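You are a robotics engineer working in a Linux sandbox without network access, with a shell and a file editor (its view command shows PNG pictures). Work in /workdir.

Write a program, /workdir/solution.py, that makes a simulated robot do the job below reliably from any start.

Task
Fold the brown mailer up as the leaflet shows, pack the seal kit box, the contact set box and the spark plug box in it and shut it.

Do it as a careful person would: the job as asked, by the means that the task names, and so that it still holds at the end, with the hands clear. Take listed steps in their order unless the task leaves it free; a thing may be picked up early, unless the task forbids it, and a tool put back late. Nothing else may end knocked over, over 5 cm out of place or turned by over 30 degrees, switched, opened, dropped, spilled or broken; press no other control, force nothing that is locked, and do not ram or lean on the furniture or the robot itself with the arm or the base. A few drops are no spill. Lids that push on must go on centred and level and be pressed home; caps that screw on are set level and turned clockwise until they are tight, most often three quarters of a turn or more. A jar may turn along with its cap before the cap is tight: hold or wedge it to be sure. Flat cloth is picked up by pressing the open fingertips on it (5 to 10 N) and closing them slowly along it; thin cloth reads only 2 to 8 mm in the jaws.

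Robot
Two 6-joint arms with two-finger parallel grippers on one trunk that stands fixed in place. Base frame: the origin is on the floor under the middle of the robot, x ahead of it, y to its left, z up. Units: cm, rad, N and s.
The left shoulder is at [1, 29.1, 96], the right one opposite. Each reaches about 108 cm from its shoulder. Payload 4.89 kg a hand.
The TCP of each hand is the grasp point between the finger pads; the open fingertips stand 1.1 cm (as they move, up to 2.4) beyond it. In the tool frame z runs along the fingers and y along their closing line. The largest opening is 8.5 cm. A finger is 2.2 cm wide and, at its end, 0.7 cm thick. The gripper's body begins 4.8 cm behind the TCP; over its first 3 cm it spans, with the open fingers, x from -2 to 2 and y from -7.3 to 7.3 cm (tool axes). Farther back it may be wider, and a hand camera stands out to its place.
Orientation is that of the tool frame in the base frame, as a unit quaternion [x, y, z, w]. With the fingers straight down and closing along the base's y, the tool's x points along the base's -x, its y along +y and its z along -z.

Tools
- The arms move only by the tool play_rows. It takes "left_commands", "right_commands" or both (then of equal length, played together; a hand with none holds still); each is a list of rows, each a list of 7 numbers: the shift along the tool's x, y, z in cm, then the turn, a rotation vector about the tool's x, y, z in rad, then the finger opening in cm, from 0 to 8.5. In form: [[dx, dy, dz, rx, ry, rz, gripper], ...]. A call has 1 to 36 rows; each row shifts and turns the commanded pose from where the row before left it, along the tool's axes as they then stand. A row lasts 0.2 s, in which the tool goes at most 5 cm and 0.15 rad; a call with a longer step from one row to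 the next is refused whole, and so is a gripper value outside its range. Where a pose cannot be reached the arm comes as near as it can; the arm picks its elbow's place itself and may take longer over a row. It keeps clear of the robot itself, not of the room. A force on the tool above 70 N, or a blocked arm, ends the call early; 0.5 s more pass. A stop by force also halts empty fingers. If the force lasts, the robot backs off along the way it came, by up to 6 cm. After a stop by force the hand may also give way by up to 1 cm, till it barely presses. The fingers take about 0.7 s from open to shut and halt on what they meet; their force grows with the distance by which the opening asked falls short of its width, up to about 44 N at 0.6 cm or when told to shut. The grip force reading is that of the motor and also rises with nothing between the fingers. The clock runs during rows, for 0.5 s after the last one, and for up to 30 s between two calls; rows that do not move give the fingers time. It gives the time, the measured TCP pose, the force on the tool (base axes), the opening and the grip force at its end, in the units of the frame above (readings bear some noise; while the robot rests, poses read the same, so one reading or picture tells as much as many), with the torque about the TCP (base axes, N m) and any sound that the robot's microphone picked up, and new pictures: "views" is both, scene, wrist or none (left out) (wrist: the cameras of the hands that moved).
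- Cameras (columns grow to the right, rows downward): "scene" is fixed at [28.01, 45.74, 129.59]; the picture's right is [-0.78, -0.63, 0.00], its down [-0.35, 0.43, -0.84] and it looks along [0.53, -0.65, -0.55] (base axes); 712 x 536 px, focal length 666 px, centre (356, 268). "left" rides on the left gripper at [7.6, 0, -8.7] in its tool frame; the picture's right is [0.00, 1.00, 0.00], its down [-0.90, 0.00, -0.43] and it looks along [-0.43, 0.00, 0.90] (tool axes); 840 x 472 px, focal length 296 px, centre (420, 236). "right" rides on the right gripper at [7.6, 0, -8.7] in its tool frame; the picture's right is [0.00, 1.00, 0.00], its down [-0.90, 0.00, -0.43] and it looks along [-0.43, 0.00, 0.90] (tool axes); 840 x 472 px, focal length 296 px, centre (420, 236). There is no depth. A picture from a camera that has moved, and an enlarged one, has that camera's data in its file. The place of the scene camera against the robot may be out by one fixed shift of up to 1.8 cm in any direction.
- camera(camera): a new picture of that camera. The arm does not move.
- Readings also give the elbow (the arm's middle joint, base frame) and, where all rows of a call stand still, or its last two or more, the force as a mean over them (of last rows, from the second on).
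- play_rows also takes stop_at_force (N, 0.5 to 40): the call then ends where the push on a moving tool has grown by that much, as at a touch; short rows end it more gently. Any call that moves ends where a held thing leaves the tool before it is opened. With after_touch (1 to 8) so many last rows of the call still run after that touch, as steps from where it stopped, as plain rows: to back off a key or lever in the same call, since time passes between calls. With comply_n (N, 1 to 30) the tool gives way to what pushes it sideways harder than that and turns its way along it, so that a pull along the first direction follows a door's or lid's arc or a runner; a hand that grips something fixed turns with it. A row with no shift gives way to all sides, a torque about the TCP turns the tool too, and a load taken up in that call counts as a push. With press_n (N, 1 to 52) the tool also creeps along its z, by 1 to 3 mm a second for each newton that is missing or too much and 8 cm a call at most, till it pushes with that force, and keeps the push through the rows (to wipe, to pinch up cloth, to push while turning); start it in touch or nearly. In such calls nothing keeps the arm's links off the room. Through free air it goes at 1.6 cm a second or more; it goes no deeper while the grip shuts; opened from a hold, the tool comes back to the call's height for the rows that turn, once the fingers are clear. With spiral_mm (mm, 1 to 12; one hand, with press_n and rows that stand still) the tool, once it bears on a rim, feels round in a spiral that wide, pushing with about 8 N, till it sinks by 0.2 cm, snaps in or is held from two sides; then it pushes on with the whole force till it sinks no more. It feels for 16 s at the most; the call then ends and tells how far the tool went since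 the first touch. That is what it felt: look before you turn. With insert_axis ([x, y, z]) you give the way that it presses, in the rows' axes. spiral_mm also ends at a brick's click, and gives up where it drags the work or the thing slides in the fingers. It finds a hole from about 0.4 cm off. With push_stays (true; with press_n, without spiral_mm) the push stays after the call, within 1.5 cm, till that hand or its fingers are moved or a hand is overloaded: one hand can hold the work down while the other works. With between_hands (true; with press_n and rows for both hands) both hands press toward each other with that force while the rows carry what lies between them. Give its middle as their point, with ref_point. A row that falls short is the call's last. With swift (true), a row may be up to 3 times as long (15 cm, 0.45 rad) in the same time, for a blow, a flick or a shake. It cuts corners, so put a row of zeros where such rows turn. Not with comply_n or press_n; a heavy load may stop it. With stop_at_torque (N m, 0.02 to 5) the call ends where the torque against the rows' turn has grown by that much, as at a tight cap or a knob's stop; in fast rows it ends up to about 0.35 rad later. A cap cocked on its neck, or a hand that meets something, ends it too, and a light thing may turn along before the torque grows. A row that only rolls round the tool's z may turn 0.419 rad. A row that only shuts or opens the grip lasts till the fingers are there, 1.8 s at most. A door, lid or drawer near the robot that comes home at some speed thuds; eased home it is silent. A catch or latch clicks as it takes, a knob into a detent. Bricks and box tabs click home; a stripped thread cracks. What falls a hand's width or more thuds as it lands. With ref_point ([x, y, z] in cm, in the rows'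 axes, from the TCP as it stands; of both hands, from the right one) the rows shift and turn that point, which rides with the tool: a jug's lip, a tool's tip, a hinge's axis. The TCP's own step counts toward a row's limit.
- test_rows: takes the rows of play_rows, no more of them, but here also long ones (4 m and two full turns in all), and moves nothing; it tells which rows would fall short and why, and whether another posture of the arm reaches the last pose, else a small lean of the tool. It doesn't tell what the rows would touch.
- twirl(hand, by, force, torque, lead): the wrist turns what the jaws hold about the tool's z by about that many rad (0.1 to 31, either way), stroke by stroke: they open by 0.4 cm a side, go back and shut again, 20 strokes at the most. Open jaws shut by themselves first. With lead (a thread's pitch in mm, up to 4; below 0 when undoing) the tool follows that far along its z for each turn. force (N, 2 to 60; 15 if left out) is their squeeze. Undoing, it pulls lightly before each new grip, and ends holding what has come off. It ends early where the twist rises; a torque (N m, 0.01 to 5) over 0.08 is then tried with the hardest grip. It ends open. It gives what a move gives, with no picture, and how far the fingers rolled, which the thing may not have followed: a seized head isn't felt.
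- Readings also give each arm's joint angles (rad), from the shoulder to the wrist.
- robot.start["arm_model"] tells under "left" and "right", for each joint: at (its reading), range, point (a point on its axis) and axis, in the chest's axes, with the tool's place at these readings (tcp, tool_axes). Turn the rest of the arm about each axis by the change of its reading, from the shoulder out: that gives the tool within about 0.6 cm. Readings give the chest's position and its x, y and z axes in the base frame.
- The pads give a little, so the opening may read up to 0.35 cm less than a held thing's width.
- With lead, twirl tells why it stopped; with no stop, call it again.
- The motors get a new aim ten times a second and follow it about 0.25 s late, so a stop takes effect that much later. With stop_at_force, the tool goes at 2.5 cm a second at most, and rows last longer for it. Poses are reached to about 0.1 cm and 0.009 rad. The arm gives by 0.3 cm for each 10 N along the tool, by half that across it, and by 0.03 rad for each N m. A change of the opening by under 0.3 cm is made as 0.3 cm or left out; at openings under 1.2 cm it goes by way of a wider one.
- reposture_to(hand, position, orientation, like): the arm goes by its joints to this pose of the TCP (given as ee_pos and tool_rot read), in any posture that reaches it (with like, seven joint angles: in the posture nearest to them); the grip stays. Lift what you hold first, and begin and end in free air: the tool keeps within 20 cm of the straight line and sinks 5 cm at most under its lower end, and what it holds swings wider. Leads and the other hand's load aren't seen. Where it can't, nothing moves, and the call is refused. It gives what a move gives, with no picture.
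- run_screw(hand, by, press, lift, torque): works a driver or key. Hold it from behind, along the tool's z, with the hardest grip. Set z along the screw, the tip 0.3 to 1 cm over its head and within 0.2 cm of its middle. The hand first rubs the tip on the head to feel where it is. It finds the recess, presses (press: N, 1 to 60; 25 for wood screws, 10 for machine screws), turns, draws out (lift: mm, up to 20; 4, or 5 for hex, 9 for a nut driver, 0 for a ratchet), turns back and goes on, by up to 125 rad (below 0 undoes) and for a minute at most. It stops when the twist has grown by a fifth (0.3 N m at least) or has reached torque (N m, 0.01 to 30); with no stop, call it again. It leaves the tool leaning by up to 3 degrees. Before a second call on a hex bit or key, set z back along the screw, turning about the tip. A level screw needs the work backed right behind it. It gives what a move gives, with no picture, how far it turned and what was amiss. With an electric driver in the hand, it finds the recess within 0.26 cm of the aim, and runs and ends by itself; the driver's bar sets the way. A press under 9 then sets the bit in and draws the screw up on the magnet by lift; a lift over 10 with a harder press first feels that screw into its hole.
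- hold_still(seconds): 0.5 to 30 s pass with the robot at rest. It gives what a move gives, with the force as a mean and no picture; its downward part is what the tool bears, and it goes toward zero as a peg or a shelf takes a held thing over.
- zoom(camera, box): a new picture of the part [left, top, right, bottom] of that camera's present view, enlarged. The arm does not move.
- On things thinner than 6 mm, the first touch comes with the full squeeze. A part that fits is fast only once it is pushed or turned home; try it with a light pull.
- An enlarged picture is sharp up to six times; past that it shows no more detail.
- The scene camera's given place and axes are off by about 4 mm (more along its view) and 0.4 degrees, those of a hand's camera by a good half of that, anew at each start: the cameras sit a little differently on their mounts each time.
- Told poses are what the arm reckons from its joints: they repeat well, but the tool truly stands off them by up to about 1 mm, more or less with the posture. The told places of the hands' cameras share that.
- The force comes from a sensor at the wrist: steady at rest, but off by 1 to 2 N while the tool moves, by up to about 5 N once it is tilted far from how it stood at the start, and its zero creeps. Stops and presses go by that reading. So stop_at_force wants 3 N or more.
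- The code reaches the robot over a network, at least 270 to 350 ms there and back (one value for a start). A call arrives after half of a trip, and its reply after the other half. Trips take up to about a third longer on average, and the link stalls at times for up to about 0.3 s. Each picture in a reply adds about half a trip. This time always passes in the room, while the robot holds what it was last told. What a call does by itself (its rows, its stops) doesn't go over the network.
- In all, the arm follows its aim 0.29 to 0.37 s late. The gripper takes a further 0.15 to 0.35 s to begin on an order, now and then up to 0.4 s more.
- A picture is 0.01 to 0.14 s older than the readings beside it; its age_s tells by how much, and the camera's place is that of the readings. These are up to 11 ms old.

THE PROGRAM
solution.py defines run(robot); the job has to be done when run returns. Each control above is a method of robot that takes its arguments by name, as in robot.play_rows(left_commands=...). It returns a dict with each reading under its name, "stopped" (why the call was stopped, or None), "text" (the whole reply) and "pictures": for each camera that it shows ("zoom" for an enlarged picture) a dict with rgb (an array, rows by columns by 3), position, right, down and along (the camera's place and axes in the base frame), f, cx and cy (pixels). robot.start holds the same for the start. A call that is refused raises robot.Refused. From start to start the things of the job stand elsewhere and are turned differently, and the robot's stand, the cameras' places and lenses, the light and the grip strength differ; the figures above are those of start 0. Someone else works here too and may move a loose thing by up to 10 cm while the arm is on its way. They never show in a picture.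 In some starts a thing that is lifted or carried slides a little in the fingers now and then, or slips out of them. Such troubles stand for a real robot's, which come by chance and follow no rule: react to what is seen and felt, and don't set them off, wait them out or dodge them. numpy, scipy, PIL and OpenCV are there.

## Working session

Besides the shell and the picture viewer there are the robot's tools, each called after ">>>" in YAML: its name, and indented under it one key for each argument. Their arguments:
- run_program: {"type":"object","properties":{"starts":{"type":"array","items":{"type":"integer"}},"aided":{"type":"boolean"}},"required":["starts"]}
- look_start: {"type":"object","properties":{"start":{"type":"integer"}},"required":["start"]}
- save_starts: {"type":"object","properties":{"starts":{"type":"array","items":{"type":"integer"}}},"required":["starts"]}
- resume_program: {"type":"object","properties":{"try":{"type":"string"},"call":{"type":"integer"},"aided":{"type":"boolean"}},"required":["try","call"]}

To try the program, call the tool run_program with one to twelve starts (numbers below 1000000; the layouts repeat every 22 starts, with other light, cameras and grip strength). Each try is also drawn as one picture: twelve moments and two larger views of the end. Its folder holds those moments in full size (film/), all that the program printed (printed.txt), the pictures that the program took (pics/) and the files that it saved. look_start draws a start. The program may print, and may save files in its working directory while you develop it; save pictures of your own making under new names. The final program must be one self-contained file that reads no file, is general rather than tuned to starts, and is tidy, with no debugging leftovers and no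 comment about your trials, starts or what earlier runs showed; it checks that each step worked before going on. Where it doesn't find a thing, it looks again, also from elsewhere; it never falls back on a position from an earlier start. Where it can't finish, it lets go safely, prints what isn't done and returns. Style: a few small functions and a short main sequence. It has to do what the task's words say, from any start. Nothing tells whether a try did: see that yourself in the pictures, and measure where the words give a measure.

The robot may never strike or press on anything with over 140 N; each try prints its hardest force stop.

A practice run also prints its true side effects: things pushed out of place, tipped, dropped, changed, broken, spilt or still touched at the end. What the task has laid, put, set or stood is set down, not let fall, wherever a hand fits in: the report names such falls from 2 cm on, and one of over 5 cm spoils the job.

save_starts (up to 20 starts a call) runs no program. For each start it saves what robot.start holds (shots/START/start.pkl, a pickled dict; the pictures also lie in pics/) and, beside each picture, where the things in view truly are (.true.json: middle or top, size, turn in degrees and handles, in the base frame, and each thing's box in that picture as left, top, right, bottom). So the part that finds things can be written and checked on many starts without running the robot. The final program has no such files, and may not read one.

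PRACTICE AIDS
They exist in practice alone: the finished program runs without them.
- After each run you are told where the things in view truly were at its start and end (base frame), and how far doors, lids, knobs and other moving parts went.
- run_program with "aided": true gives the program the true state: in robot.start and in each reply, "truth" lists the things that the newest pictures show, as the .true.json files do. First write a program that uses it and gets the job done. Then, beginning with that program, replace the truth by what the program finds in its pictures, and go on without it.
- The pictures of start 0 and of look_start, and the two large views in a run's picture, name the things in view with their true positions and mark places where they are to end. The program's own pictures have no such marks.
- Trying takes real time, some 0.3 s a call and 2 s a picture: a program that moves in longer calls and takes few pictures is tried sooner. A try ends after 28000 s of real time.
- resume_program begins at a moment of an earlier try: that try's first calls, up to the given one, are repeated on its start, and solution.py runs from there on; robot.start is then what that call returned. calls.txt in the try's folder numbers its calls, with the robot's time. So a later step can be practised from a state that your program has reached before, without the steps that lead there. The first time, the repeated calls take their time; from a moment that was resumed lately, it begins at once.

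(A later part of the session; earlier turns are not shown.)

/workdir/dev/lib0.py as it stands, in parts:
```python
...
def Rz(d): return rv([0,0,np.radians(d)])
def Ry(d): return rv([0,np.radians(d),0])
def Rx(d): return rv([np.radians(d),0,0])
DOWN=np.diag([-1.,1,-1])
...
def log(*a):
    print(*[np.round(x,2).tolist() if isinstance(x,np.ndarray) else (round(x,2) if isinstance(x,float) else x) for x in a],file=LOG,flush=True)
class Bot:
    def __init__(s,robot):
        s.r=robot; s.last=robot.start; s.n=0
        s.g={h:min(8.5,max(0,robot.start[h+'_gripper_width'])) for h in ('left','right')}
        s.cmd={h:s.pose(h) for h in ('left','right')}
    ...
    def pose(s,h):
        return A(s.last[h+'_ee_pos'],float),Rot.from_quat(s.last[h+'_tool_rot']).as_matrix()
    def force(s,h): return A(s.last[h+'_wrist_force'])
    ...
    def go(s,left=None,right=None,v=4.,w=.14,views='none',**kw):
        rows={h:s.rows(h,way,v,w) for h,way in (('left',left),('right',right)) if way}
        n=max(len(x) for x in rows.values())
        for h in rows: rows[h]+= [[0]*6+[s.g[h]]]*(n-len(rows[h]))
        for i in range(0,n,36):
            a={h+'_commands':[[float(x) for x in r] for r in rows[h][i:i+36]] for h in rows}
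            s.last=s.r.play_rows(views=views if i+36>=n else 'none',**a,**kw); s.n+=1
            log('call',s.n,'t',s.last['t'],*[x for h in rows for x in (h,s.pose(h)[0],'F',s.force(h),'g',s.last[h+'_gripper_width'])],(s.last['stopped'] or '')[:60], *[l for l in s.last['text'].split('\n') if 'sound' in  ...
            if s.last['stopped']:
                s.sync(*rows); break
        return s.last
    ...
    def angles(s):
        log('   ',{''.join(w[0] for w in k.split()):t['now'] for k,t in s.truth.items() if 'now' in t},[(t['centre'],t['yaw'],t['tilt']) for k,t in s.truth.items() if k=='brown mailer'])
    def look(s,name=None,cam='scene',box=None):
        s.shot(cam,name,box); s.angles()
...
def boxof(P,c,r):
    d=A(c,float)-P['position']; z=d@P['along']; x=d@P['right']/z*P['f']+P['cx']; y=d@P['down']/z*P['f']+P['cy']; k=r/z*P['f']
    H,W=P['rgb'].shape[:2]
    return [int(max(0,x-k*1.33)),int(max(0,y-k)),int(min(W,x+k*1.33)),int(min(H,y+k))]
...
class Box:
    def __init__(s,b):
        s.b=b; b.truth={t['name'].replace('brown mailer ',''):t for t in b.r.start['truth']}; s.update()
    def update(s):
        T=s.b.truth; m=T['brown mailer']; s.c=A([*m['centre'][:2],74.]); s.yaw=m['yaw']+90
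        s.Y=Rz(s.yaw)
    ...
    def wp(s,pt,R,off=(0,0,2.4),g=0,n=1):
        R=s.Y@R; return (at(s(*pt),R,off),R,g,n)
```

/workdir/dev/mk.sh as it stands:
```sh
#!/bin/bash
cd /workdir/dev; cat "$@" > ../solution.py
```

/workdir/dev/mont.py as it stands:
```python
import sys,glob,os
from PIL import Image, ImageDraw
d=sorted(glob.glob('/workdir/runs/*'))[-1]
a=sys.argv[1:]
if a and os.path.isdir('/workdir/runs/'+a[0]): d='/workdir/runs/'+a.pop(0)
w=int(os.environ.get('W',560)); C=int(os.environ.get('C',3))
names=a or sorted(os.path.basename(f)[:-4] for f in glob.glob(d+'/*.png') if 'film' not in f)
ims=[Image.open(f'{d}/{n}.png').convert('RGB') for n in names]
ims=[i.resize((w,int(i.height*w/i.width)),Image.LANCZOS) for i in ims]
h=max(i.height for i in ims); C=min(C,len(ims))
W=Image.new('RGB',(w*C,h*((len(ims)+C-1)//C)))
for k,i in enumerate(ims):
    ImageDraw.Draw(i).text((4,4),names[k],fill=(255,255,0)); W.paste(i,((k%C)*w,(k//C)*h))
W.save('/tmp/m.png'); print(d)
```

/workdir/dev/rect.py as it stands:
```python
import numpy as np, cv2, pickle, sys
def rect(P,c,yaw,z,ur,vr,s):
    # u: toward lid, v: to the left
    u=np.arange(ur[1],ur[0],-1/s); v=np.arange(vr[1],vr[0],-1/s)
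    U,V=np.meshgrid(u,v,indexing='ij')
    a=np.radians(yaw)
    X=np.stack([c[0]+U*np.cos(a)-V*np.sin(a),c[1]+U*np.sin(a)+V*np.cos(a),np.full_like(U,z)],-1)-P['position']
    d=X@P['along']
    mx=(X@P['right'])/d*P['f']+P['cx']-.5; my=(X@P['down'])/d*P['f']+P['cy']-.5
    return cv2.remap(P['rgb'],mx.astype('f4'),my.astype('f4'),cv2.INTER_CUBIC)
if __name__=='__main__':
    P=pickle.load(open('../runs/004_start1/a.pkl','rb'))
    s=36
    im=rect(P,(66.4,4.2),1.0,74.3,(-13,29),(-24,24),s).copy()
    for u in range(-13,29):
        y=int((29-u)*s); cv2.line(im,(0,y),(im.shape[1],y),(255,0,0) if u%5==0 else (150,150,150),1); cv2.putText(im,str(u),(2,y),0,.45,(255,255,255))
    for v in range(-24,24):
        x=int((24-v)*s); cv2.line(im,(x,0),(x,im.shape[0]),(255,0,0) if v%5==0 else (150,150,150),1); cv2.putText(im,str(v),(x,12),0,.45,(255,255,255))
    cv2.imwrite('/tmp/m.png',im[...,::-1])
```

```bash
cd /workdir/dev; cat $(python3 mont.py)/log.txt | cut -c1-330
```

```text
call 1 t 3.9 right [55.09, 4.41, 76.43] F [-2.7, -4.9, 15.8] g 0.0 
call 2 t 7.7 left [54.29, 27.13, 77.1] F [-0.1, -0.4, 0.4] g 0.0 
call 3 t 9.7 left [54.3, 27.15, 76.49] F [0.4, 0.1, 0.2] g 0.0 stopped in row 6 (left hand): the force on the tool changed 
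table 0.15
call 4 t 11.1 left [54.29, 27.15, 76.49] F [0.1, 0.2, -0.1] g 0.0 
call 5 t 13.3 left [54.41, 25.9, 76.52] F [-0.2, 2.8, 0.2] g 0.0 
[0.03, 21.91, 0.18]
call 6 t 14.9 left [54.42, 25.8, 77.56] F [-1.7, 2.2, -1.3] g 0.0 
    {'liw': 1.7, 'lwt': 2.0, 'fw': 0.0, 'bw': -0.0, 'low': 2.8, 'lfe': 0.0, 'lbe': 0.0, 'row': 0.0, 'rfe': 0.0, 'rbe': 0.0, 'l': 0.0} [([55.6, 2.7, 74.1], -87.0, 0)]
call 8 t 16.9 left [54.4, 25.65, 78.63] F [0.1, -0.6, -0.7] g 0.0 
    {'liw': 1.2, 'lwt': 1.0, 'fw': 0.0, 'bw': -0.0, 'low': 0.1, 'lfe': 0.0, 'lbe': 0.0, 'row': 0.0, 'rfe': 0.0, 'rbe': 0.0, 'l': 0.0} [([55.6, 2.7, 74.1], -87.0, 0)]
call 10 t 19.6 left [54.44, 25.1, 80.63] F [-0.5, -1.1, -1.0] g 0.0 
    {'liw': 1.2, 'fw': 0.0, 'lwt': 1.0, 'bw': -0.0, 'low': 0.1, 'lfe': 0.0, 'lbe': 0.0, 'row': 0.0, 'rfe': 0.0, 'rbe': 0.0, 'l': 0.0} [([55.6, 2.7, 74.1], -87.0, 0)]
call 12 t 22.6 left [54.53, 23.66, 83.46] F [0.1, -0.4, -0.4] g 0.0 
    {'fw': 0.0, 'liw': 1.2, 'bw': -0.0, 'lwt': 1.0, 'low': 0.1, 'lfe': 0.0, 'lbe': 0.0, 'row': 0.0, 'rfe': 0.0, 'rbe': 0.0, 'l': 0.0} [([55.6, 2.8, 74.1], -87.0, 0)]
    {'fw': 0.0, 'liw': 1.2, 'bw': -0.0, 'lwt': 1.0, 'low': 0.1, 'lfe': 0.0, 'lbe': 0.0, 'row': 0.0, 'rfe': 0.0, 'rbe': 0.0, 'l': 0.0} [([55.6, 2.8, 74.1], -87.0, 0)]
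call 15 t 25.3 left [54.28, 27.97, 86.31] F [0.4, -0.4, -0.5] g 0.0 
    {'fw': 0.0, 'bw': -0.0, 'low': 0.1, 'lfe': 0.0, 'liw': 1.2, 'lbe': 0.0, 'lwt': 1.0, 'row': 0.0, 'rfe': 0.0, 'rbe': 0.0, 'l': 0.0} [([55.6, 2.8, 74.1], -87.0, 0)]
call 17 t 27.1 right [55.07, 4.41, 81.66] F [-0.2, -3.7, -0.6] g 0.0 
call 18 t 29.7 right [53.42, -1.67, 76.54] F [-0.8, -3.9, 4.9] g 0.0 
call 19 t 33.5 left [41.63, 5.0, 77.13] F [-0.6, 0.2, 0.8] g 0.0 
call 20 t 35.5 left [41.7, 4.96, 76.41] F [1.0, -0.8, -0.1] g 0.0 stopped in row 6 (left hand): the force on the tool changed 
table -0.04
call 21 t 36.9 left [41.62, 5.02, 76.41] F [1.5, 0.0, -0.5] g 0.0 
call 22 t 39.2 left [43.08, 5.06, 76.48] F [-1.9, -1.0, 0.3] g 0.0 
[-11.16, 3.01, 0.03]
call 23 t 40.6 left [43.1, 5.08, 76.97] F [0.2, 0.0, -0.5] g 0.0 
    {'fw': 0.3, 'row': 0.0, 'rfe': 0.0, 'lfe': 0.0, 'bw': -0.0, 'rwt': -0.0, 'rbe': 0.0, 'riw': -0.0, 'low': 0.1, 'lwt': 1.0, 'lbe': 0.0} [([55.8, 2.7, 74.1], -88.0, 0)]
call 25 t 42.4 left [43.14, 5.03, 77.5] F [0.0, 0.1, -0.6] g 0.0 
    {'fw': 0.3, 'row': 0.0, 'rfe': 0.0, 'lfe': 0.0, 'bw': -0.0, 'rwt': -0.0, 'rbe': 0.0, 'riw': -0.0, 'low': 0.1, 'lwt': 1.0, 'lbe': 0.0} [([55.8, 2.7, 74.1], -88.0, 0)]
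call 27 t 44.5 left [43.43, 5.11, 78.44] F [0.4, -0.3, -0.9] g 0.0 
    {'fw': 0.3, 'row': 0.0, 'rfe': 0.0, 'lfe': 0.0, 'bw': -0.0, 'rwt': -0.0, 'rbe': 0.0, 'riw': -0.0, 'low': 0.1, 'lwt': 1.0, 'lbe': 0.0} [([55.8, 2.7, 74.1], -88.0, 0)]
call 29 t 46.7 left [44.11, 5.13, 79.81] F [0.4, 0.5, 0.1] g 0.0 
    {'fw': 0.3, 'row': 0.0, 'rfe': 0.0, 'lfe': 0.0, 'bw': -0.0, 'rwt': -0.0, 'rbe': 0.0, 'riw': -0.0, 'low': 0.1, 'lwt': 1.0, 'lbe': 0.0} [([55.8, 2.7, 74.1], -88.0, 0)]
    {'fw': 0.3, 'row': 0.0, 'rfe': 0.0, 'lfe': 0.0, 'bw': -0.0, 'rwt': -0.0, 'rbe': 0.0, 'riw': -0.0, 'low': 0.1, 'lwt': 1.0, 'lbe': 0.0} [([55.8, 2.7, 74.1], -88.0, 0)]
call 32 t 49.3 left [40.76, 5.01, 86.44] F [0.5, 0.6, -0.2] g 0.0 
    {'fw': 0.3, 'row': 0.0, 'rfe': 0.0, 'bw': -0.0, 'rwt': -0.0, 'rbe': 0.0, 'riw': -0.0, 'lfe': 0.0, 'low': 0.1, 'lbe': 0.0, 'l': 0.0} [([55.8, 2.7, 74.1], -88.0, 0)]
call 34 t 51.2 right [53.39, -1.7, 81.75] F [0.0, -3.6, -1.3] g 0.0 
call 35 t 53.8 right [57.24, 1.53, 76.63] F [-0.3, -3.5, 0.5] g 0.0 
call 36 t 56.4 left [54.31, 27.76, 96.48] F [0.0, -0.4, 0.2] g 0.0 
call 37 t 60.0 left [85.45, 3.9, 77.3] F [0.9, -0.5, 0.2] g 0.0 
call 38 t 62.2 left [85.47, 3.91, 76.48] F [0.6, -0.6, 1.1] g 0.0 stopped in row 6 (left hand): the force on the tool changed 
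table -0.02
call 39 t 63.6 left [85.51, 4.01, 76.46] F [1.1, -0.2, 0.0] g 0.0 
call 40 t 65.8 left [84.19, 3.93, 76.5] F [1.9, -0.5, 0.1] g 0.0 
[27.5, -0.04, 0.01]
call 41 t 67.8 left [84.09, 3.9, 78.45] F [-0.7, 0.4, -0.7] g 0.0 
    {'tf': -0.0, 'bw': -0.0, 'fw': 0.3, 'row': 0.0, 'l': 0.6, 'rbe': 0.0, 'low': 0.1, 'rfe': 0.0, 'lbe': 0.0, 'rwt': -0.0, 'rlw': 0.0} [([55.4, 2.7, 74.2], -88.0, 0)]
call 43 t 70.3 left [83.84, 3.88, 80.32] F [0.5, 0.0, 0.0] g 0.0 
    {'tf': -0.0, 'bw': -0.0, 'fw': 0.3, 'row': 0.0, 'rbe': 0.0, 'l': 0.6, 'low': 0.1, 'rfe': 0.0, 'lbe': 0.0, 'rwt': -0.0, 'rlw': 0.0} [([55.4, 2.7, 74.2], -88.0, 0)]
call 45 t 73.7 left [82.85, 3.79, 83.96] F [0.5, 0.0, 0.2] g 0.0 
    {'bw': -0.0, 'tf': -0.0, 'fw': 0.3, 'row': 0.0, 'rbe': 0.0, 'l': 0.6, 'low': 0.1, 'rfe': 0.0, 'lbe': 0.0, 'rwt': -0.0, 'lfe': 0.0} [([55.4, 2.7, 74.2], -88.0, 0)]
call 47 t 78.2 left [80.15, 3.61, 89.01] F [0.7, 0.1, 0.2] g 0.0 
    {'bw': -0.0, 'fw': 0.3, 'row': 0.0, 'rbe': 0.0, 'low': 0.1, 'tf': -0.0, 'rfe': 0.0, 'lbe': 0.0, 'rwt': -0.0, 'l': 0.6, 'lfe': 0.0} [([55.4, 2.7, 74.2], -88.0, 0)]
    {'bw': -0.0, 'fw': 0.3, 'row': 0.0, 'rbe': 0.0, 'low': 0.1, 'tf': -0.0, 'rfe': 0.0, 'lbe': 0.0, 'rwt': -0.0, 'l': 0.6, 'lfe': 0.0} [([55.4, 2.7, 74.2], -88.0, 0)]
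call 50 t 80.8 left [86.24, 4.01, 86.36] F [-0.4, 0.0, 0.1] g 0.0 
    {'bw': -0.0, 'fw': 0.3, 'row': 0.0, 'rbe': 0.0, 'tf': -0.0, 'low': 0.1, 'rfe': 0.0, 'lbe': 0.0, 'rwt': -0.0, 'l': 0.6, 'lfe': 0.0} [([55.4, 2.7, 74.2], -88.0, 0)]
```

View /tmp/m.png

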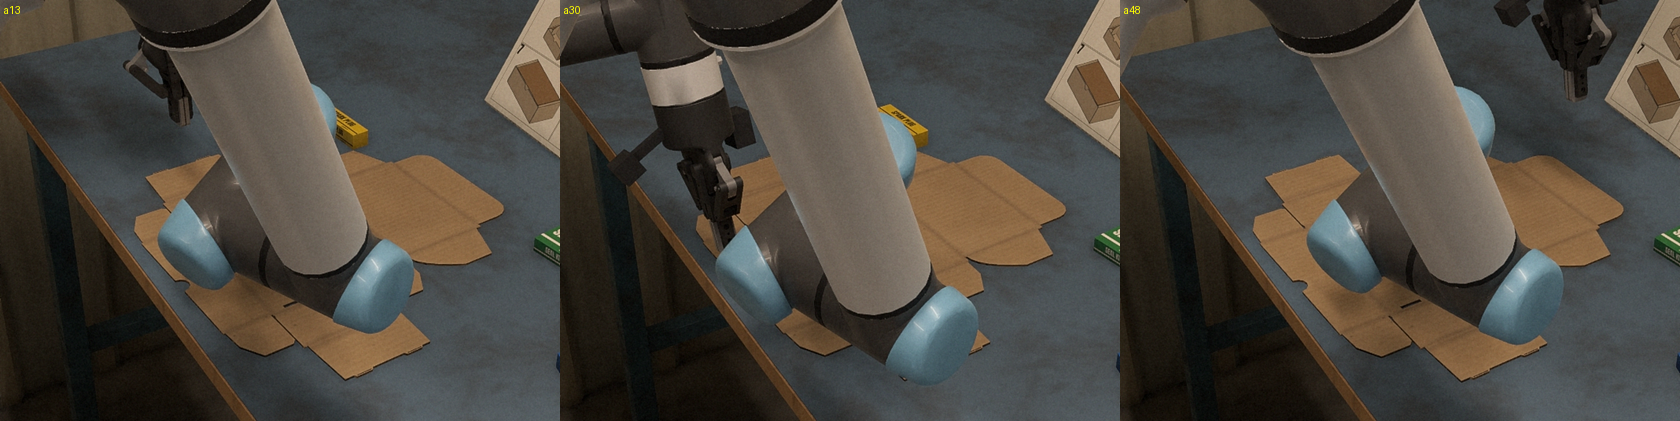

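```bash
cd /workdir/dev
cat > tops.py <<'E'
import pickle,numpy as np,cv2
from rect import rect
tiles=[]
for i in range(22):
    s=pickle.load(open(f'../shots/{i}/start.pkl','rb'))
    ims=[rect(s['pictures'][c],(0,0),0,74,(30,125),(-65,65),3) for c in ('scene','left','right')]
    im=ims[0].copy()
    for k in (1,2):
        m=ims[k].max(-1)>60
        if k==2: m[:,:195]&=ims[1].max(-1)[:,:195]<=60
        im[m]=ims[k][m]
    for x in range(40,125,10): cv2.line(im,(0,(125-x)*3),(390,(125-x)*3),(255,255,255) if x%20 else (255,0,0),1); cv2.putText(im,str(x),(0,(125-x)*3),0,.35,(255,255,0))
    cv2.line(im,(195,0),(195,285),(255,0,0),1)
    cv2.putText(im,str(i),(350,20),0,.7,(255,255,0),2)
    tiles.append(im)
tiles+=[tiles[0]*0]*3
cv2.imwrite('/tmp/m.png',np.vstack([np.hstack(tiles[r*5:r*5+5]) for r in range(5)])[...,::-1])
E
python3 tops.py
```

```text
(no output)
```

View /tmp/m.png

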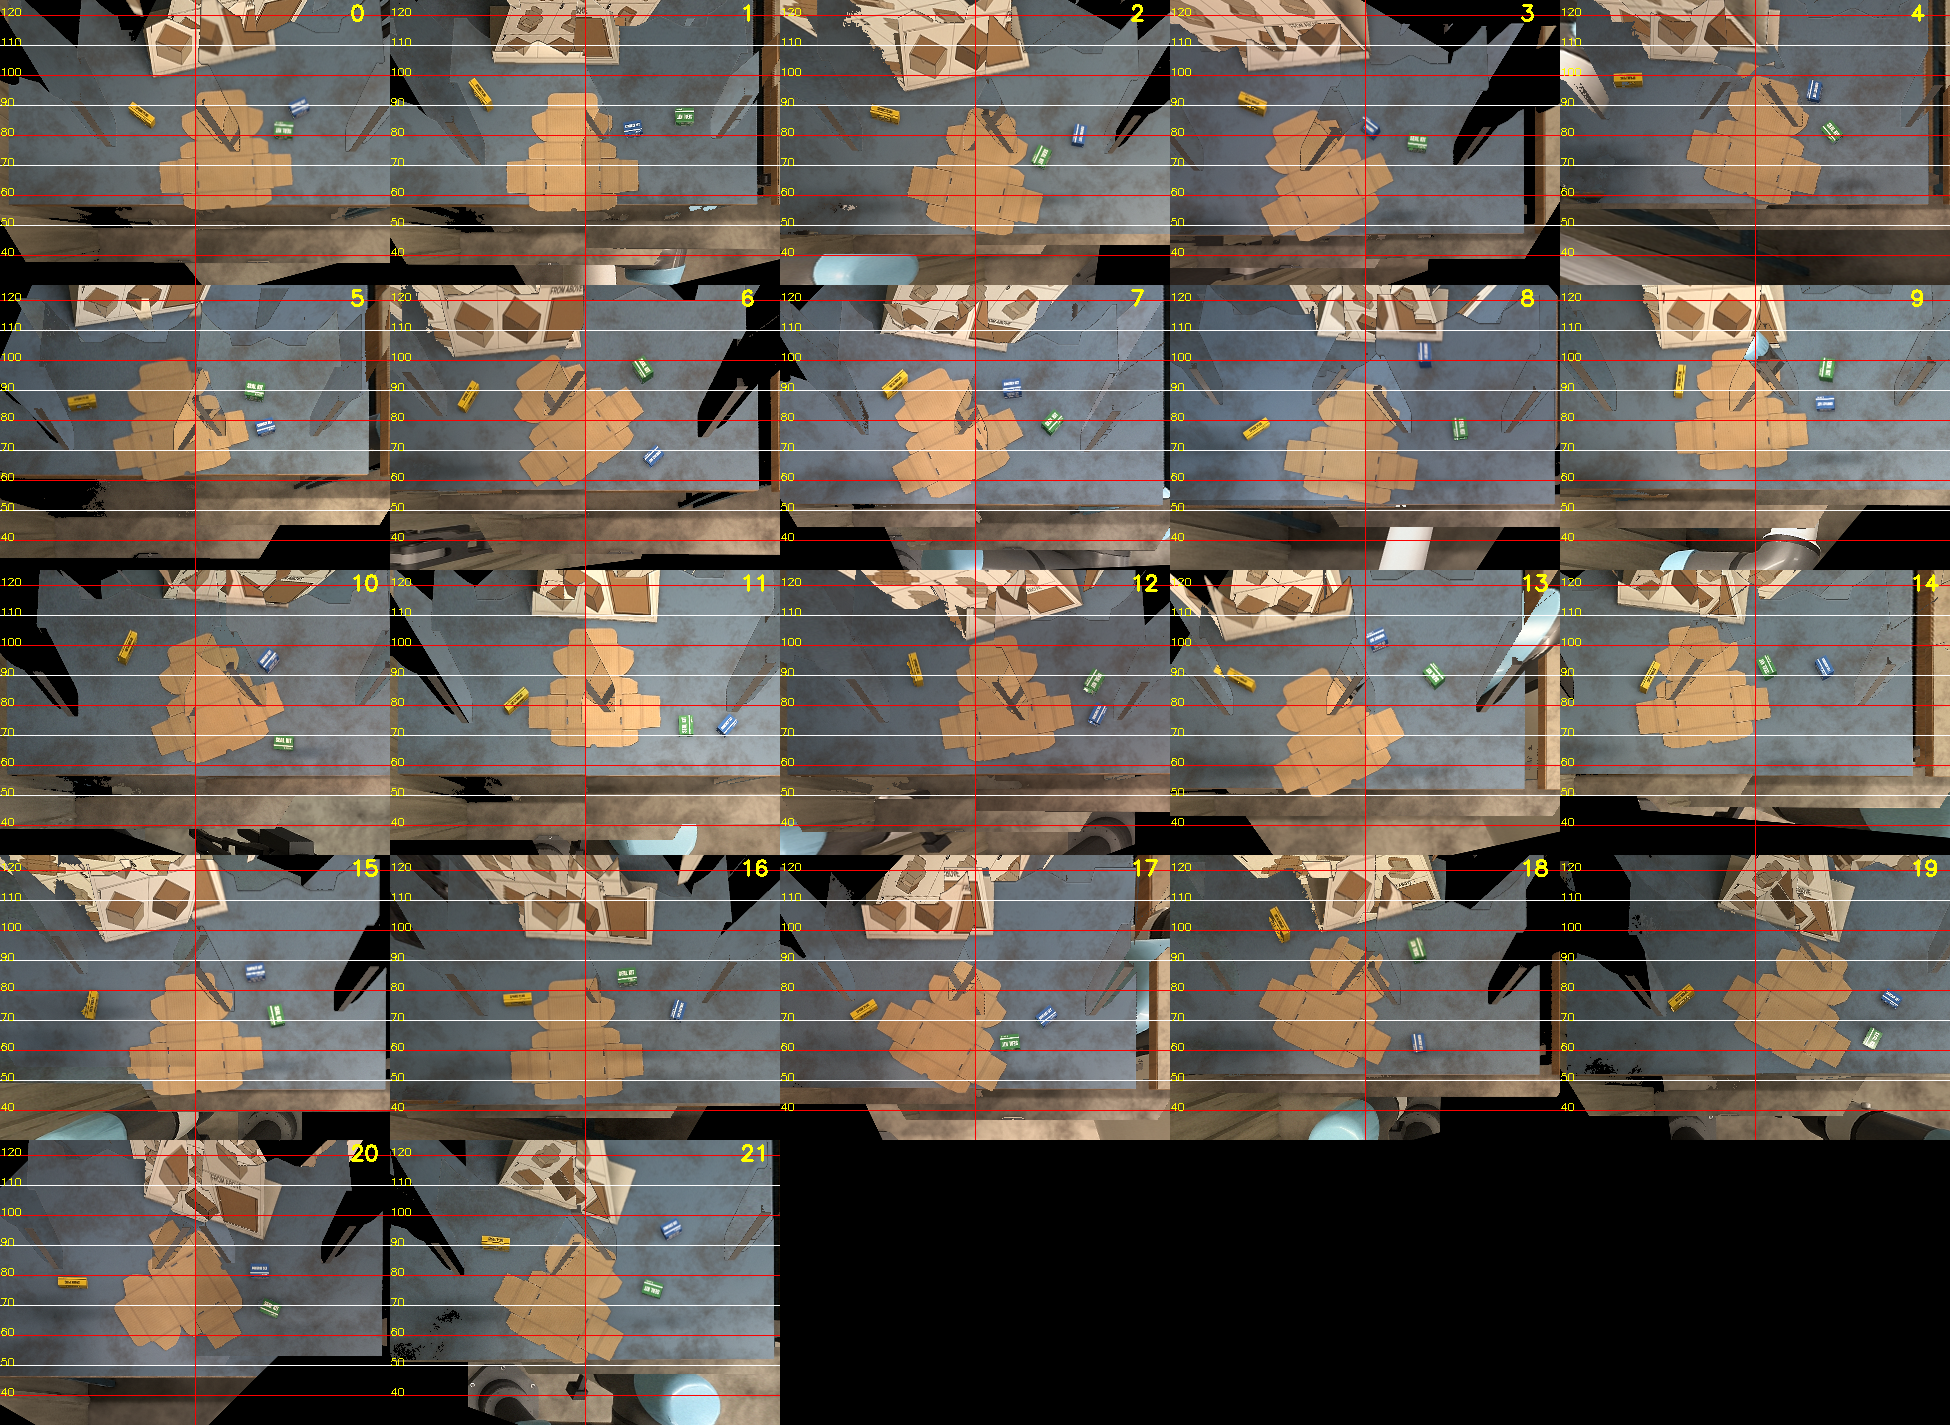

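```bash
cd /workdir/dev
cat > fake.py <<'E'
import numpy as np, pickle
from scipy.spatial.transform import Rotation as Rot
A=np.array
def rv(v): return Rot.from_rotvec(v).as_matrix()
class Arm:
    def __init__(s,m):
        s.idx=[0,1,3,4,5,6]
        s.q0=A(m['at'])[s.idx]; s.P=A(m['point'])[s.idx]+[0,0,96]; s.W=A(m['axis'])[s.idx]; s.W/=np.linalg.norm(s.W,axis=1)[:,None]
        s.tcp=A(m['tcp'])+[0,0,96]; s.R0=Rot.from_matrix(A(m['tool_axes']).T).as_matrix(); s.rng=A(m['range'])[s.idx]; s.q=s.q0.copy()
    def fk(s,q):
        R=np.eye(3); t=np.zeros(3); Ps=[]; Ws=[]
        for i in range(6):
            p=R@s.P[i]+t; w=R@s.W[i]; Ps.append(p); Ws.append(w)
            D=rv(w*(q[i]-s.q0[i])); R=D@R; t=D@(t-p)+p
        return R@s.tcp+t,R@s.R0,A(Ps),A(Ws)
    def ik(s,p,R,q=None,it=40):
        q=(s.q if q is None else q).copy()
        for _ in range(it):
            x,Q,P,W=s.fk(q)
            e=np.r_[p-x,30*Rot.from_matrix(R@Q.T).as_rotvec()]
            if np.linalg.norm(e)<.01: break
            J=np.vstack([np.cross(W,x-P).T,30*W.T])
            d=J.T@np.linalg.solve(J@J.T+.5*np.eye(6),e)
            q=np.clip(q+d/max(1,np.abs(d).max()/.3),s.rng[:,0],s.rng[:,1])
        return q,np.linalg.norm(e)
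    def balls(s,q,g):
        x,R,P,W=s.fk(q); out=[]
        def cap(a,b,r,name):
            for t in np.linspace(0,1,max(2,int(np.linalg.norm(b-a)/2.5))): out.append((*(a+(b-a)*t),r,name))
        side=(P[4]-P[3])/np.linalg.norm(P[4]-P[3])
        cap(P[1],P[2]+side*13.1,5.8,0); cap(P[2]+side*13.1,P[2],5.8,0); cap(P[2],P[3],4.2,1)
        cap(P[3]-side*2,P[4],4.2,2)
        w3=x-R[:,2]*24.2; f=(w3-P[4])/10
        cap(P[4]-f*2,w3,4.2,3); cap(w3-R[:,2]*2,x-R[:,2]*11,4.3,4)
        T=lambda *v: x+R@A(v,float)
        cap(T(7.6,0,-9.5),T(8.6,0,-11.5),2.6,5); cap(T(-5,0,-11),T(-5,0,-13),2,5)
        tip=2.4-1.3*(g/8.5)**2
        for sg in (-1,1):
            cap(T(0,sg*(g/2+.4),tip-.9),T(0,sg*(g/2+.4),tip-3.5),.9,7)
            cap(T(0,sg*(g/2+1.6),tip-4.8),T(0,sg*(4.9+g*.07),-7),1.6,6); cap(T(0,sg*3,-8.5),T(0,0,-8),3,6)
        return A(out)
NAMES=['upper','fore','w1','w2','hand','cam','knuckle','finger']
class Refused(Exception): pass
class Fake:
    Refused=Refused
    def __init__(s,n,verbose=True):
        s.start=pickle.load(open(f'/workdir/shots/{n}/start.pkl','rb'))
        import json
        T={}
        for c in ['scene','left','right']:
            for t in json.load(open(f'/workdir/shots/{n}/pics/000_{c}.true.json'))['things']: T[t['name']]=t
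        s.start['truth']=list(T.values())
        s.arm={h:Arm(s.start['arm_model'][h]) for h in ('left','right')}
        s.cmd={h:s.arm[h].fk(s.arm[h].q)[:2] for h in s.arm}; s.g={h:8.5 for h in s.arm}; s.t=0; s.n=0; s.verbose=verbose; s.tag=''
    def reply(s):
        r=dict(s.start); r['t']=round(s.t,1); r['text']=''; r['pictures']=dict(r['pictures'],zoom=r['pictures']['scene'])
        for h,a in s.arm.items():
            p,R=a.fk(a.q)[:2]; r[h+'_ee_pos']=p.round(2).tolist(); r[h+'_tool_rot']=Rot.from_matrix(R).as_quat().round(3).tolist(); r[h+'_gripper_width']=s.g[h]
            r[h+'_joint angles']=np.insert(a.q,2,0).tolist()
        return r
    def play_rows(s,left_commands=None,right_commands=None,**kw):
        rows={h:r for h,r in (('left',left_commands),('right',right_commands)) if r}; s.n+=1
        n=len(next(iter(rows.values()))); worst=(99,); low=(99,); err={h:0 for h in rows}; marg={h:(9,) for h in rows}
        for i in range(n):
            for h in rows:
                r=A(rows[h][i]); assert np.linalg.norm(r[:3])<=5.001 and np.linalg.norm(r[3:6])<=(.42 if abs(r[3])+abs(r[4])<1e-9 else .1501),r
                p,R=s.cmd[h]; s.cmd[h]=(p+R@r[:3],R@rv(r[3:6])); s.g[h]=r[6]
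                a=s.arm[h]; a.q,e=a.ik(*s.cmd[h]); err[h]=max(err[h],e)
                m=np.minimum(a.q-a.rng[:,0],a.rng[:,1]-a.q); m[4]=min(m[4],abs(np.sin(a.q[4]))); marg[h]=min(marg[h],(round(m.min(),2),int(m.argmin())))
            L,Rr=[s.arm[h].balls(s.arm[h].q,s.g[h]) for h in ('left','right')]
            D=np.linalg.norm(L[:,None,:3]-Rr[None,:,:3],axis=2)-L[:,None,3]-Rr[None,:,3]
            k=np.unravel_index(D.argmin(),D.shape); worst=min(worst,(round(D.min(),1),NAMES[int(L[k[0],4])],NAMES[int(Rr[k[1],4])],i))
            for h,X in (('L',L),('R',Rr)):
                X=X[(X[:,4]<7)&(X[:,4]>0)]; z=X[:,2]-X[:,3]-74; low=min(low,(round(z.min(),1),h,NAMES[int(X[z.argmin(),4])]))
        s.t+=n*.2+.9
        bad=worst[0]<3 or low[0]<1.5 or max(err.values())>.05 or min(m[0] for m in marg.values())<.25
        if s.verbose or bad: print('!!' if bad else '  ',s.n,s.tag,'rows',n,'gap',*worst,'low',*low,'err',{h:round(float(e),2) for h,e in err.items()},'marg',{h:(float(m[0]),m[1]) for h,m in marg.items()})
        return s.reply()
    def zoom(s,**k): s.n+=1; return s.reply()
    camera=zoom
    def hold_still(s,seconds): s.n+=1; s.t+=seconds; return s.reply()
if __name__=='__main__':
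    import sys,os
    os.makedirs('/tmp/fk',exist_ok=True); os.chdir('/tmp/fk')
    ns={}; exec(open('/workdir/solution.py').read(),ns)
    f=Fake(int(sys.argv[1]),len(sys.argv)>2); ns['run'](f); print('t',f.t,'calls',f.n)
E
python3 - <<'E'
s=open('lib0.py').read()
s=s.replace("*[x for h in rows for x in (h,s.pose(h)[0],'F',s.force(h),'g',s.last[h+'_gripper_width'])]","*[x for h in ('left','right') for x in (h[0].upper(),*((s.B.tip(h),) if h in rows else ()),'F',s.force(h),s.last[h+'_gripper_width'])]")
s=s.replace("s.b=b; b.truth","s.b=b; b.B=s; b.truth")
s=s.replace("np.round(x,2).tolist()","str(np.round(x,2).tolist()).replace(' ','')")
s=s.replace("{''.join(w[0] for w in k.split()):t['now'] for k,t in s.truth.items() if 'now' in t}","' '.join(sorted(''.join(w[0] for w in k.split())+'=%g'%t['now'] for k,t in s.truth.items() if 'now' in t))")
open('lib0.py','w').write(s)
E
cat > e4.py <<'E'
def run(robot):
    b=Bot(robot); B=Box(b)
    zb=boxof(robot.start['pictures']['scene'],B(4,3,3),24)
    sin=lambda a:np.sin(np.radians(a)); cos=lambda a:np.cos(np.radians(a))
    # back wall
    RR=Ry(-35)@Rx(25)@Rz(180)@DOWN
    RR=Ry(-40)@Rx(25)@DOWN
    H=(-3,1.5); off=(1.1,-.75,2.4)
    RL=Rz(19)@Rx(-35)@DOWN; oL=(1.1,.75,2.4)
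    e=A([21.15,10.2,0]); n=A([cos(19),sin(19),0])
    b.go(right=[B.wp((*H,5),RR,off),B.wp((*H,1.2),RR,off),B.wp((*H,-.25),RR,off,n=4)],
         left=[B.wp(e+n*1.2+[0,0,8],RL,oL),B.wp(e+n*1.2+[0,0,1],RL,oL),B.wp(e+n*1.2+[0,0,-.05],RL,oL,n=4)])
    b.go(left=[B.wp(e-n*.3+[0,0,-.05],RL,oL)],v=.25)
    def arc(angs,r,R=RL,o=oL,v=10.1):
        return [B.wp((5.65+ri*cos(a),v,ri*sin(a)),R,o) for a,ri in zip(angs,np.broadcast_to(r,len(angs)))]
    b.go(left=arc([2,4,6,8],15.5-A([.35,.4,.45,.5])),v=.4)
    b.look(None,box=(0,0,20,20))
    b.go(left=arc([12,16,20,25,30],15.5-A([.55,.6,.65,.7,.75])),v=.6)
    b.look('a',box=zb)
E
./mk.sh lib0.py e4.py; python3 fake.py 45 v
```

```text
   1  rows 14 gap 19.2 cam finger 9 low 1.5 R cam err {'left': 0.0, 'right': 0.0} marg {'left': (0.84, 4), 'right': (0.91, 2)}
   2  rows 6 gap 17.9 cam finger 5 low 1.5 R cam err {'left': 0.0} marg {'left': (0.84, 4)}
   3  rows 8 gap 18.0 cam finger 0 low 1.5 R cam err {'left': 0.0} marg {'left': (0.84, 4)}
   5  rows 12 gap 18.8 cam finger 0 low 1.5 R cam err {'left': 0.0} marg {'left': (0.84, 4)}
t 11.600000000000001 calls 6
```

```bash
cd /workdir/dev; cat >> lib0.py <<'E'
sin=lambda a:np.sin(np.radians(a)); cos=lambda a:np.cos(np.radians(a))
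TIP=A([(x,y,0) for x in(-1.1,1.1) for y in(-.75,.75)])
def against(B,hinge,flat,up,a,r,R,gap=0.,n=1):
    """closed tip against the outer face of a flap (flat -> up is its way) at angle a, r from the hinge"""
    flat,up=A(flat,float),A(up,float); rad=flat*cos(a)+up*sin(a); out=flat*sin(a)-up*cos(a)
    h=(-(TIP@R.T)@out).max()
    return B.wp(A(hinge,float)+rad*r+out*(.15+h+gap),R,n=n)
E
cat > e4.py <<'E'
def run(robot):
    b=Bot(robot); B=Box(b)
    zb=boxof(robot.start['pictures']['scene'],B(4,3,3),24)
    tiny=(0,0,20,20)
    # back wall
    RR=Ry(-35)@Rx(35)@DOWN
    H=(-3,1.5); off=(1.1,-.75,2.4)
    RL=Rz(19)@Rx(-35)@DOWN; oL=(1.1,.75,2.4)
    e=A([21.15,10.2,0]); n=A([cos(19),sin(19),0])
    b.go(right=[B.wp((*H,5),RR,off),B.wp((*H,1.2),RR,off),B.wp((*H,-.25),RR,off,n=4)],
         left=[B.wp(e+n*1.2+[0,0,8],RL,oL),B.wp(e+n*1.2+[0,0,1],RL,oL),B.wp(e+n*1.2+[0,0,-.05],RL,oL,n=4)])
    b.go(left=[B.wp(e-n*.3+[0,0,-.05],RL,oL)],v=.25)
    def arc(angs,r,dz=0,R=RL,o=oL,v=10.1):
        return [B.wp((5.65+ri*cos(a),v,ri*sin(a)-d),R,o) for a,ri,d in zip(angs,np.broadcast_to(r,len(angs)),np.broadcast_to(dz,len(angs)))]
    b.go(left=arc([2,4,6,8],15.5-A([.35,.4,.45,.5])),v=.4)
    b.look(None,box=tiny)
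    b.go(left=arc([12,16,20,25,30],15.5-A([.55,.6,.65,.7,.75])),v=.6)
    b.look('a',box=zb)
    if b.truth['back wall']['now']<10: return
    R2=Rx(-35)@DOWN
    b.go(left=arc([40,50,60],14.7)+arc([70,80],14.7,[.7,1.4],v=9.7)+[against(B,(5.65,10.3,.15),(1,0,0),(0,0,1),a,13.3,R2) for a in(95,105,115,125,135)],v=1.2)
    b.look('b',box=zb)
    b.go(right=[B.wp((H[0]-2,H[1]-2,2),RR,off),B.wp((H[0]-12,H[1]-20,8),RR,off)])
    b.go(left=[against(B,(5.65,10.3,.15),(1,0,0),(0,0,1),a,13.3,R2) for a in(145,155,165,174)],v=1)
    b.look('c',box=zb)
    b.go(left=[against(B,(5.65,10.3,.15),(1,0,0),(0,0,1),a,13.3,R2) for a in(160,145,130,115,100,85,75)]+[B.wp((9,22,14),R2)],v=2.5)
    b.look('d',box=zb); B.update()
    # front wall
    RR=Rx(40)@Ry(-5)@DOWN; H=(2.6,1.5); off=(0,-.75,2.4)
    lean=lambda a: Ry(-np.interp(a,[60,160],[50,22]))@Rx(-18)@DOWN
    b.go(right=[B.wp((-3,-8,10),RR,off),B.wp((*H,5),RR,off),B.wp((*H,1.2),RR,off),B.wp((*H,-.25),RR,off,n=4)],
         left=[B.wp((-12,22,14),lean(0)),B.wp((-14.5,3.5,5),lean(0)),B.wp((-14.5,3.5,-2.2),lean(0))])
    fw=lambda a,r=4.6: against(B,(-5.65,3.5,.15),(-1,0,0),(0,0,1),a,r,lean(a))
    b.go(left=[B.wp((-11.2,3.5,-2.2),lean(0)),B.wp((-11.2,3.5,-1),lean(0))]+[fw(a,5.2) for a in(15,30,45)]+[fw(a) for a in (60,75,90,105,120,135,150,160,168)],v=.8)
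    b.look('e',box=zb)
    b.go(left=[fw(a) for a in (150,130,110,90,70)]+[B.wp((-13,8,10),lean(70))],v=1.5)
    b.look('f',box=zb); B.update()
E
./mk.sh lib0.py e4.py; sed -i "s/s.start\['truth'\]=list(T.values())/s.start['truth']=[dict(t,now=45) if 'now' in t else t for t in T.values()]/" fake.py; python3 fake.py 45 v
```

```text
   1  rows 14 gap 19.2 cam finger 9 low 1.6 R knuckle err {'left': 0.0, 'right': 0.0} marg {'left': (0.84, 4), 'right': (0.91, 2)}
   2  rows 6 gap 17.9 cam finger 5 low 1.6 R knuckle err {'left': 0.0} marg {'left': (0.84, 4)}
   3  rows 8 gap 18.0 cam finger 0 low 1.6 R knuckle err {'left': 0.0} marg {'left': (0.84, 4)}
   5  rows 12 gap 18.8 cam finger 0 low 1.6 R knuckle err {'left': 0.0} marg {'left': (0.84, 4)}
Traceback (most recent call last):
  File "/workdir/dev/fake.py", line 86, in <module>
    f=Fake(int(sys.argv[1]),len(sys.argv)>2); ns['run'](f); print('t',f.t,'calls',f.n)
                                              ~~~~~~~~~^^^
  File "<string>", line 105, in run
KeyError: 'back wall'
```

```bash
cd /workdir/dev; sed -i "s/if b.truth\['back wall'\]\['now'\]<10/if b.truth.get('back wall',{'now':45})['now']<10/" e4.py; ./mk.sh lib0.py e4.py; python3 fake.py 45 v
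```

```text
   1  rows 14 gap 19.2 cam finger 9 low 1.6 R knuckle err {'left': 0.0, 'right': 0.0} marg {'left': (0.84, 4), 'right': (0.91, 2)}
   2  rows 6 gap 17.9 cam finger 5 low 1.6 R knuckle err {'left': 0.0} marg {'left': (0.84, 4)}
   3  rows 8 gap 18.0 cam finger 0 low 1.6 R knuckle err {'left': 0.0} marg {'left': (0.84, 4)}
   5  rows 12 gap 18.8 cam finger 0 low 1.6 R knuckle err {'left': 0.0} marg {'left': (0.84, 4)}
   7  rows 25 gap 8.9 finger knuckle 24 low 1.6 R knuckle err {'left': 0.01} marg {'left': (0.82, 4)}
   9  rows 7 gap 10.8 finger knuckle 0 low 3.9 R knuckle err {'right': 0.0} marg {'right': (0.35, 2)}
   10  rows 12 gap 28.1 finger finger 6 low 3.6 L knuckle err {'left': 0.01} marg {'left': (0.8, 2)}
   12  rows 18 gap 28.1 finger finger 1 low 5.3 L knuckle err {'left': 0.0} marg {'left': (0.82, 4)}
!! 14  rows 15 gap 9.5 finger cam 12 low -3.4 L cam err {'left': 0.01, 'right': 0.0} marg {'left': (0.2, 2), 'right': (0.47, 2)}
!! 15  rows 30 gap 2.8 finger finger 29 low -3.4 L cam err {'left': 0.01} marg {'left': (0.54, 3)}
!! 17  rows 15 gap 3.1 finger knuckle 0 low 1.3 R knuckle err {'left': 0.0} marg {'left': (0.39, 2)}
t 42.3 calls 18
```

>>> run_program:
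  starts: [45]
  aided: true

```text
start 45: the program ran to its end; ended at 13 s after 6 calls; force stops 0; side effects: pk box is still touched; picture: runs/008_start45/film.png
truly, at the start (base frame, cm): brown mailer middle [66.4, 4.2, 74.1], turned -89.0 degrees; seal kit box middle [85.7, -33.1, 74.9], turned 91.0 degrees; brown mailer inside top [66.8, 4.2, 74.3], turned -89.0 degrees; contact set box middle [81.7, -16.3, 74.9], turned -81.0 degrees; spark plug box middle [91.9, 34.4, 75.1], turned -142.0 degrees; brown mailer right inner wall middle [66.7, -14.9, 74.1], turned to 0.0 degrees (shut 90.0, open 0.0); brown mailer right wall top middle [66.6, -11.8, 74.1], turned to 0.0 degrees (shut 90.0, open 0.0); brown mailer left inner wall middle [66.1, 23.4, 74.1], turned to 0.0 degrees (shut 90.0, open 0.0); brown mailer right front ear middle [58.1, -7.9, 74.1], turned to -0.0 degrees (shut 90.0, open 0.0); brown mailer right outer wall middle [66.6, -8.5, 74.1], turned to -0.0 degrees (shut 90.0, open 0.0); brown mailer left wall top middle [66.1, 20.2, 74.1], turned to 0.0 degrees (shut 90.0, open 0.0); brown mailer left outer wall middle [66.2, 17.0, 74.1], turned to -0.0 degrees (shut 90.0, open 0.0); brown mailer left back ear middle [74.6, 16.3, 74.1], turned to 0.0 degrees (shut 90.0, open 0.0); brown mailer right back ear middle [75.0, -7.6, 74.1], turned to 0.0 degrees (shut 90.0, open 0.0); brown mailer left front ear middle [57.8, 16.1, 74.1], turned to -0.0 degrees (shut 90.0, open 0.0); brown mailer left lid wing middle [83.2, 15.3, 74.1], turned to 0.0 degrees (shut 90.0, open 0.0)
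truly, at the end (base frame, cm): brown mailer middle [66.0, 4.1, 74.1], turned -89.0 degrees; seal kit box middle [85.7, -33.1, 74.9], turned 91.0 degrees; brown mailer inside top [66.4, 4.1, 74.3], turned -89.0 degrees; contact set box middle [81.7, -16.3, 74.9], turned -81.0 degrees; spark plug box middle [91.9, 34.4, 75.1], turned -142.0 degrees; brown mailer front wall middle [57.5, 3.9, 74.2], turned to 0.0 degrees (shut 90.0, open 0.0); brown mailer left lid wing middle [82.8, 15.3, 74.2], turned to 1.4 degrees (shut 90.0, open 0.0); brown mailer back wall middle [74.6, 4.3, 74.1], turned to -0.0 degrees (shut 90.0, open 0.0); brown mailer left outer wall middle [65.7, 16.9, 74.2], turned to 0.0 degrees (shut 90.0, open 0.0); brown mailer left front ear middle [57.3, 15.9, 74.2], turned to 0.0 degrees (shut 90.0, open 0.0); brown mailer right front ear middle [57.8, -8.0, 74.2], turned to 0.0 degrees (shut 90.0, open 0.0); brown mailer right outer wall middle [66.2, -8.6, 74.2], turned to 0.0 degrees (shut 90.0, open 0.0); brown mailer left back ear middle [74.2, 16.2, 74.2], turned to 0.0 degrees (shut 90.0, open 0.0); brown mailer lid middle [82.9, 4.4, 74.2], turned to 0.0 degrees (shut 90.0, open 0.0); brown mailer left wall top middle [65.7, 20.1, 74.2], turned to -0.0 degrees (shut 90.0, open 0.0); brown mailer tuck flap middle [91.0, 4.6, 74.2], turned to -0.0 degrees (shut 90.0, open 0.0)
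truly, parts that move: brown mailer right inner wall turns from 90 (shut) to 0 (open) degrees: 0 at the start, 0 to 0 on the way, 0 at the end; brown mailer right wall top turns from 90 (shut) to 0 (open) degrees: 0 at the start, 0 to 0 on the way, 0 at the end; brown mailer left inner wall turns from 90 (shut) to 0 (open) degrees: 0 at the start, 0 to 0 on the way, 0 at the end; brown mailer right front ear turns from 90 (shut) to 0 (open) degrees: -0 at the start, -0 to -0 on the way, 0 at the end; brown mailer right outer wall turns from 90 (shut) to 0 (open) degrees: -0 at the start, -0 to -0 on the way, 0 at the end; brown mailer left wall top turns from 90 (shut) to 0 (open) degrees: 0 at the start, 0 to 0 on the way, -0 at the end; brown mailer left outer wall turns from 90 (shut) to 0 (open) degrees: -0 at the start, -0 to -0 on the way, 0 at the end; brown mailer left back ear turns from 90 (shut) to 0 (open) degrees: 0 at the start, 0 to 0 on the way, 0 at the end
```

```bash
cd /workdir/dev; cat $(python3 mont.py)/log.txt | cut -c1-330
```

```text
call 1 t 3.7 L [23.55,10.31,0.43] F [0.4,-1.0,0.7] 0.0 R [-2.34,2.13,1.01] F [-3.3,0.0,2.6] 0.0 
call 2 t 6.0 L [22.26,9.91,0.48] F [4.4,1.0,-0.2] 0.0 R F [-4.4,-0.4,2.4] 0.0 
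call 3 t 8.6 L [21.74,9.8,2.5] F [1.0,-1.2,0.0] 0.0 R F [-4.4,-0.5,2.6] 0.0 
    bw=-0 fw=0 l=0 lbe=0 lfe=0 llw=1.4 low=0 lwt=-0 rfe=0 row=0 tf=-0 [([66.0, 4.1, 74.1], -89.0, 0)]
call 5 t 12.7 L [19.69,9.85,7.81] F [1.1,-0.7,-0.5] 0.0 R F [-4.1,-0.5,2.5] 0.0 
    bw=-0 fw=0 l=0 lbe=0 lfe=0 llw=1.4 low=0 lwt=-0 rfe=0 row=0 tf=-0 [([66.0, 4.1, 74.1], -89.0, 0)]
```

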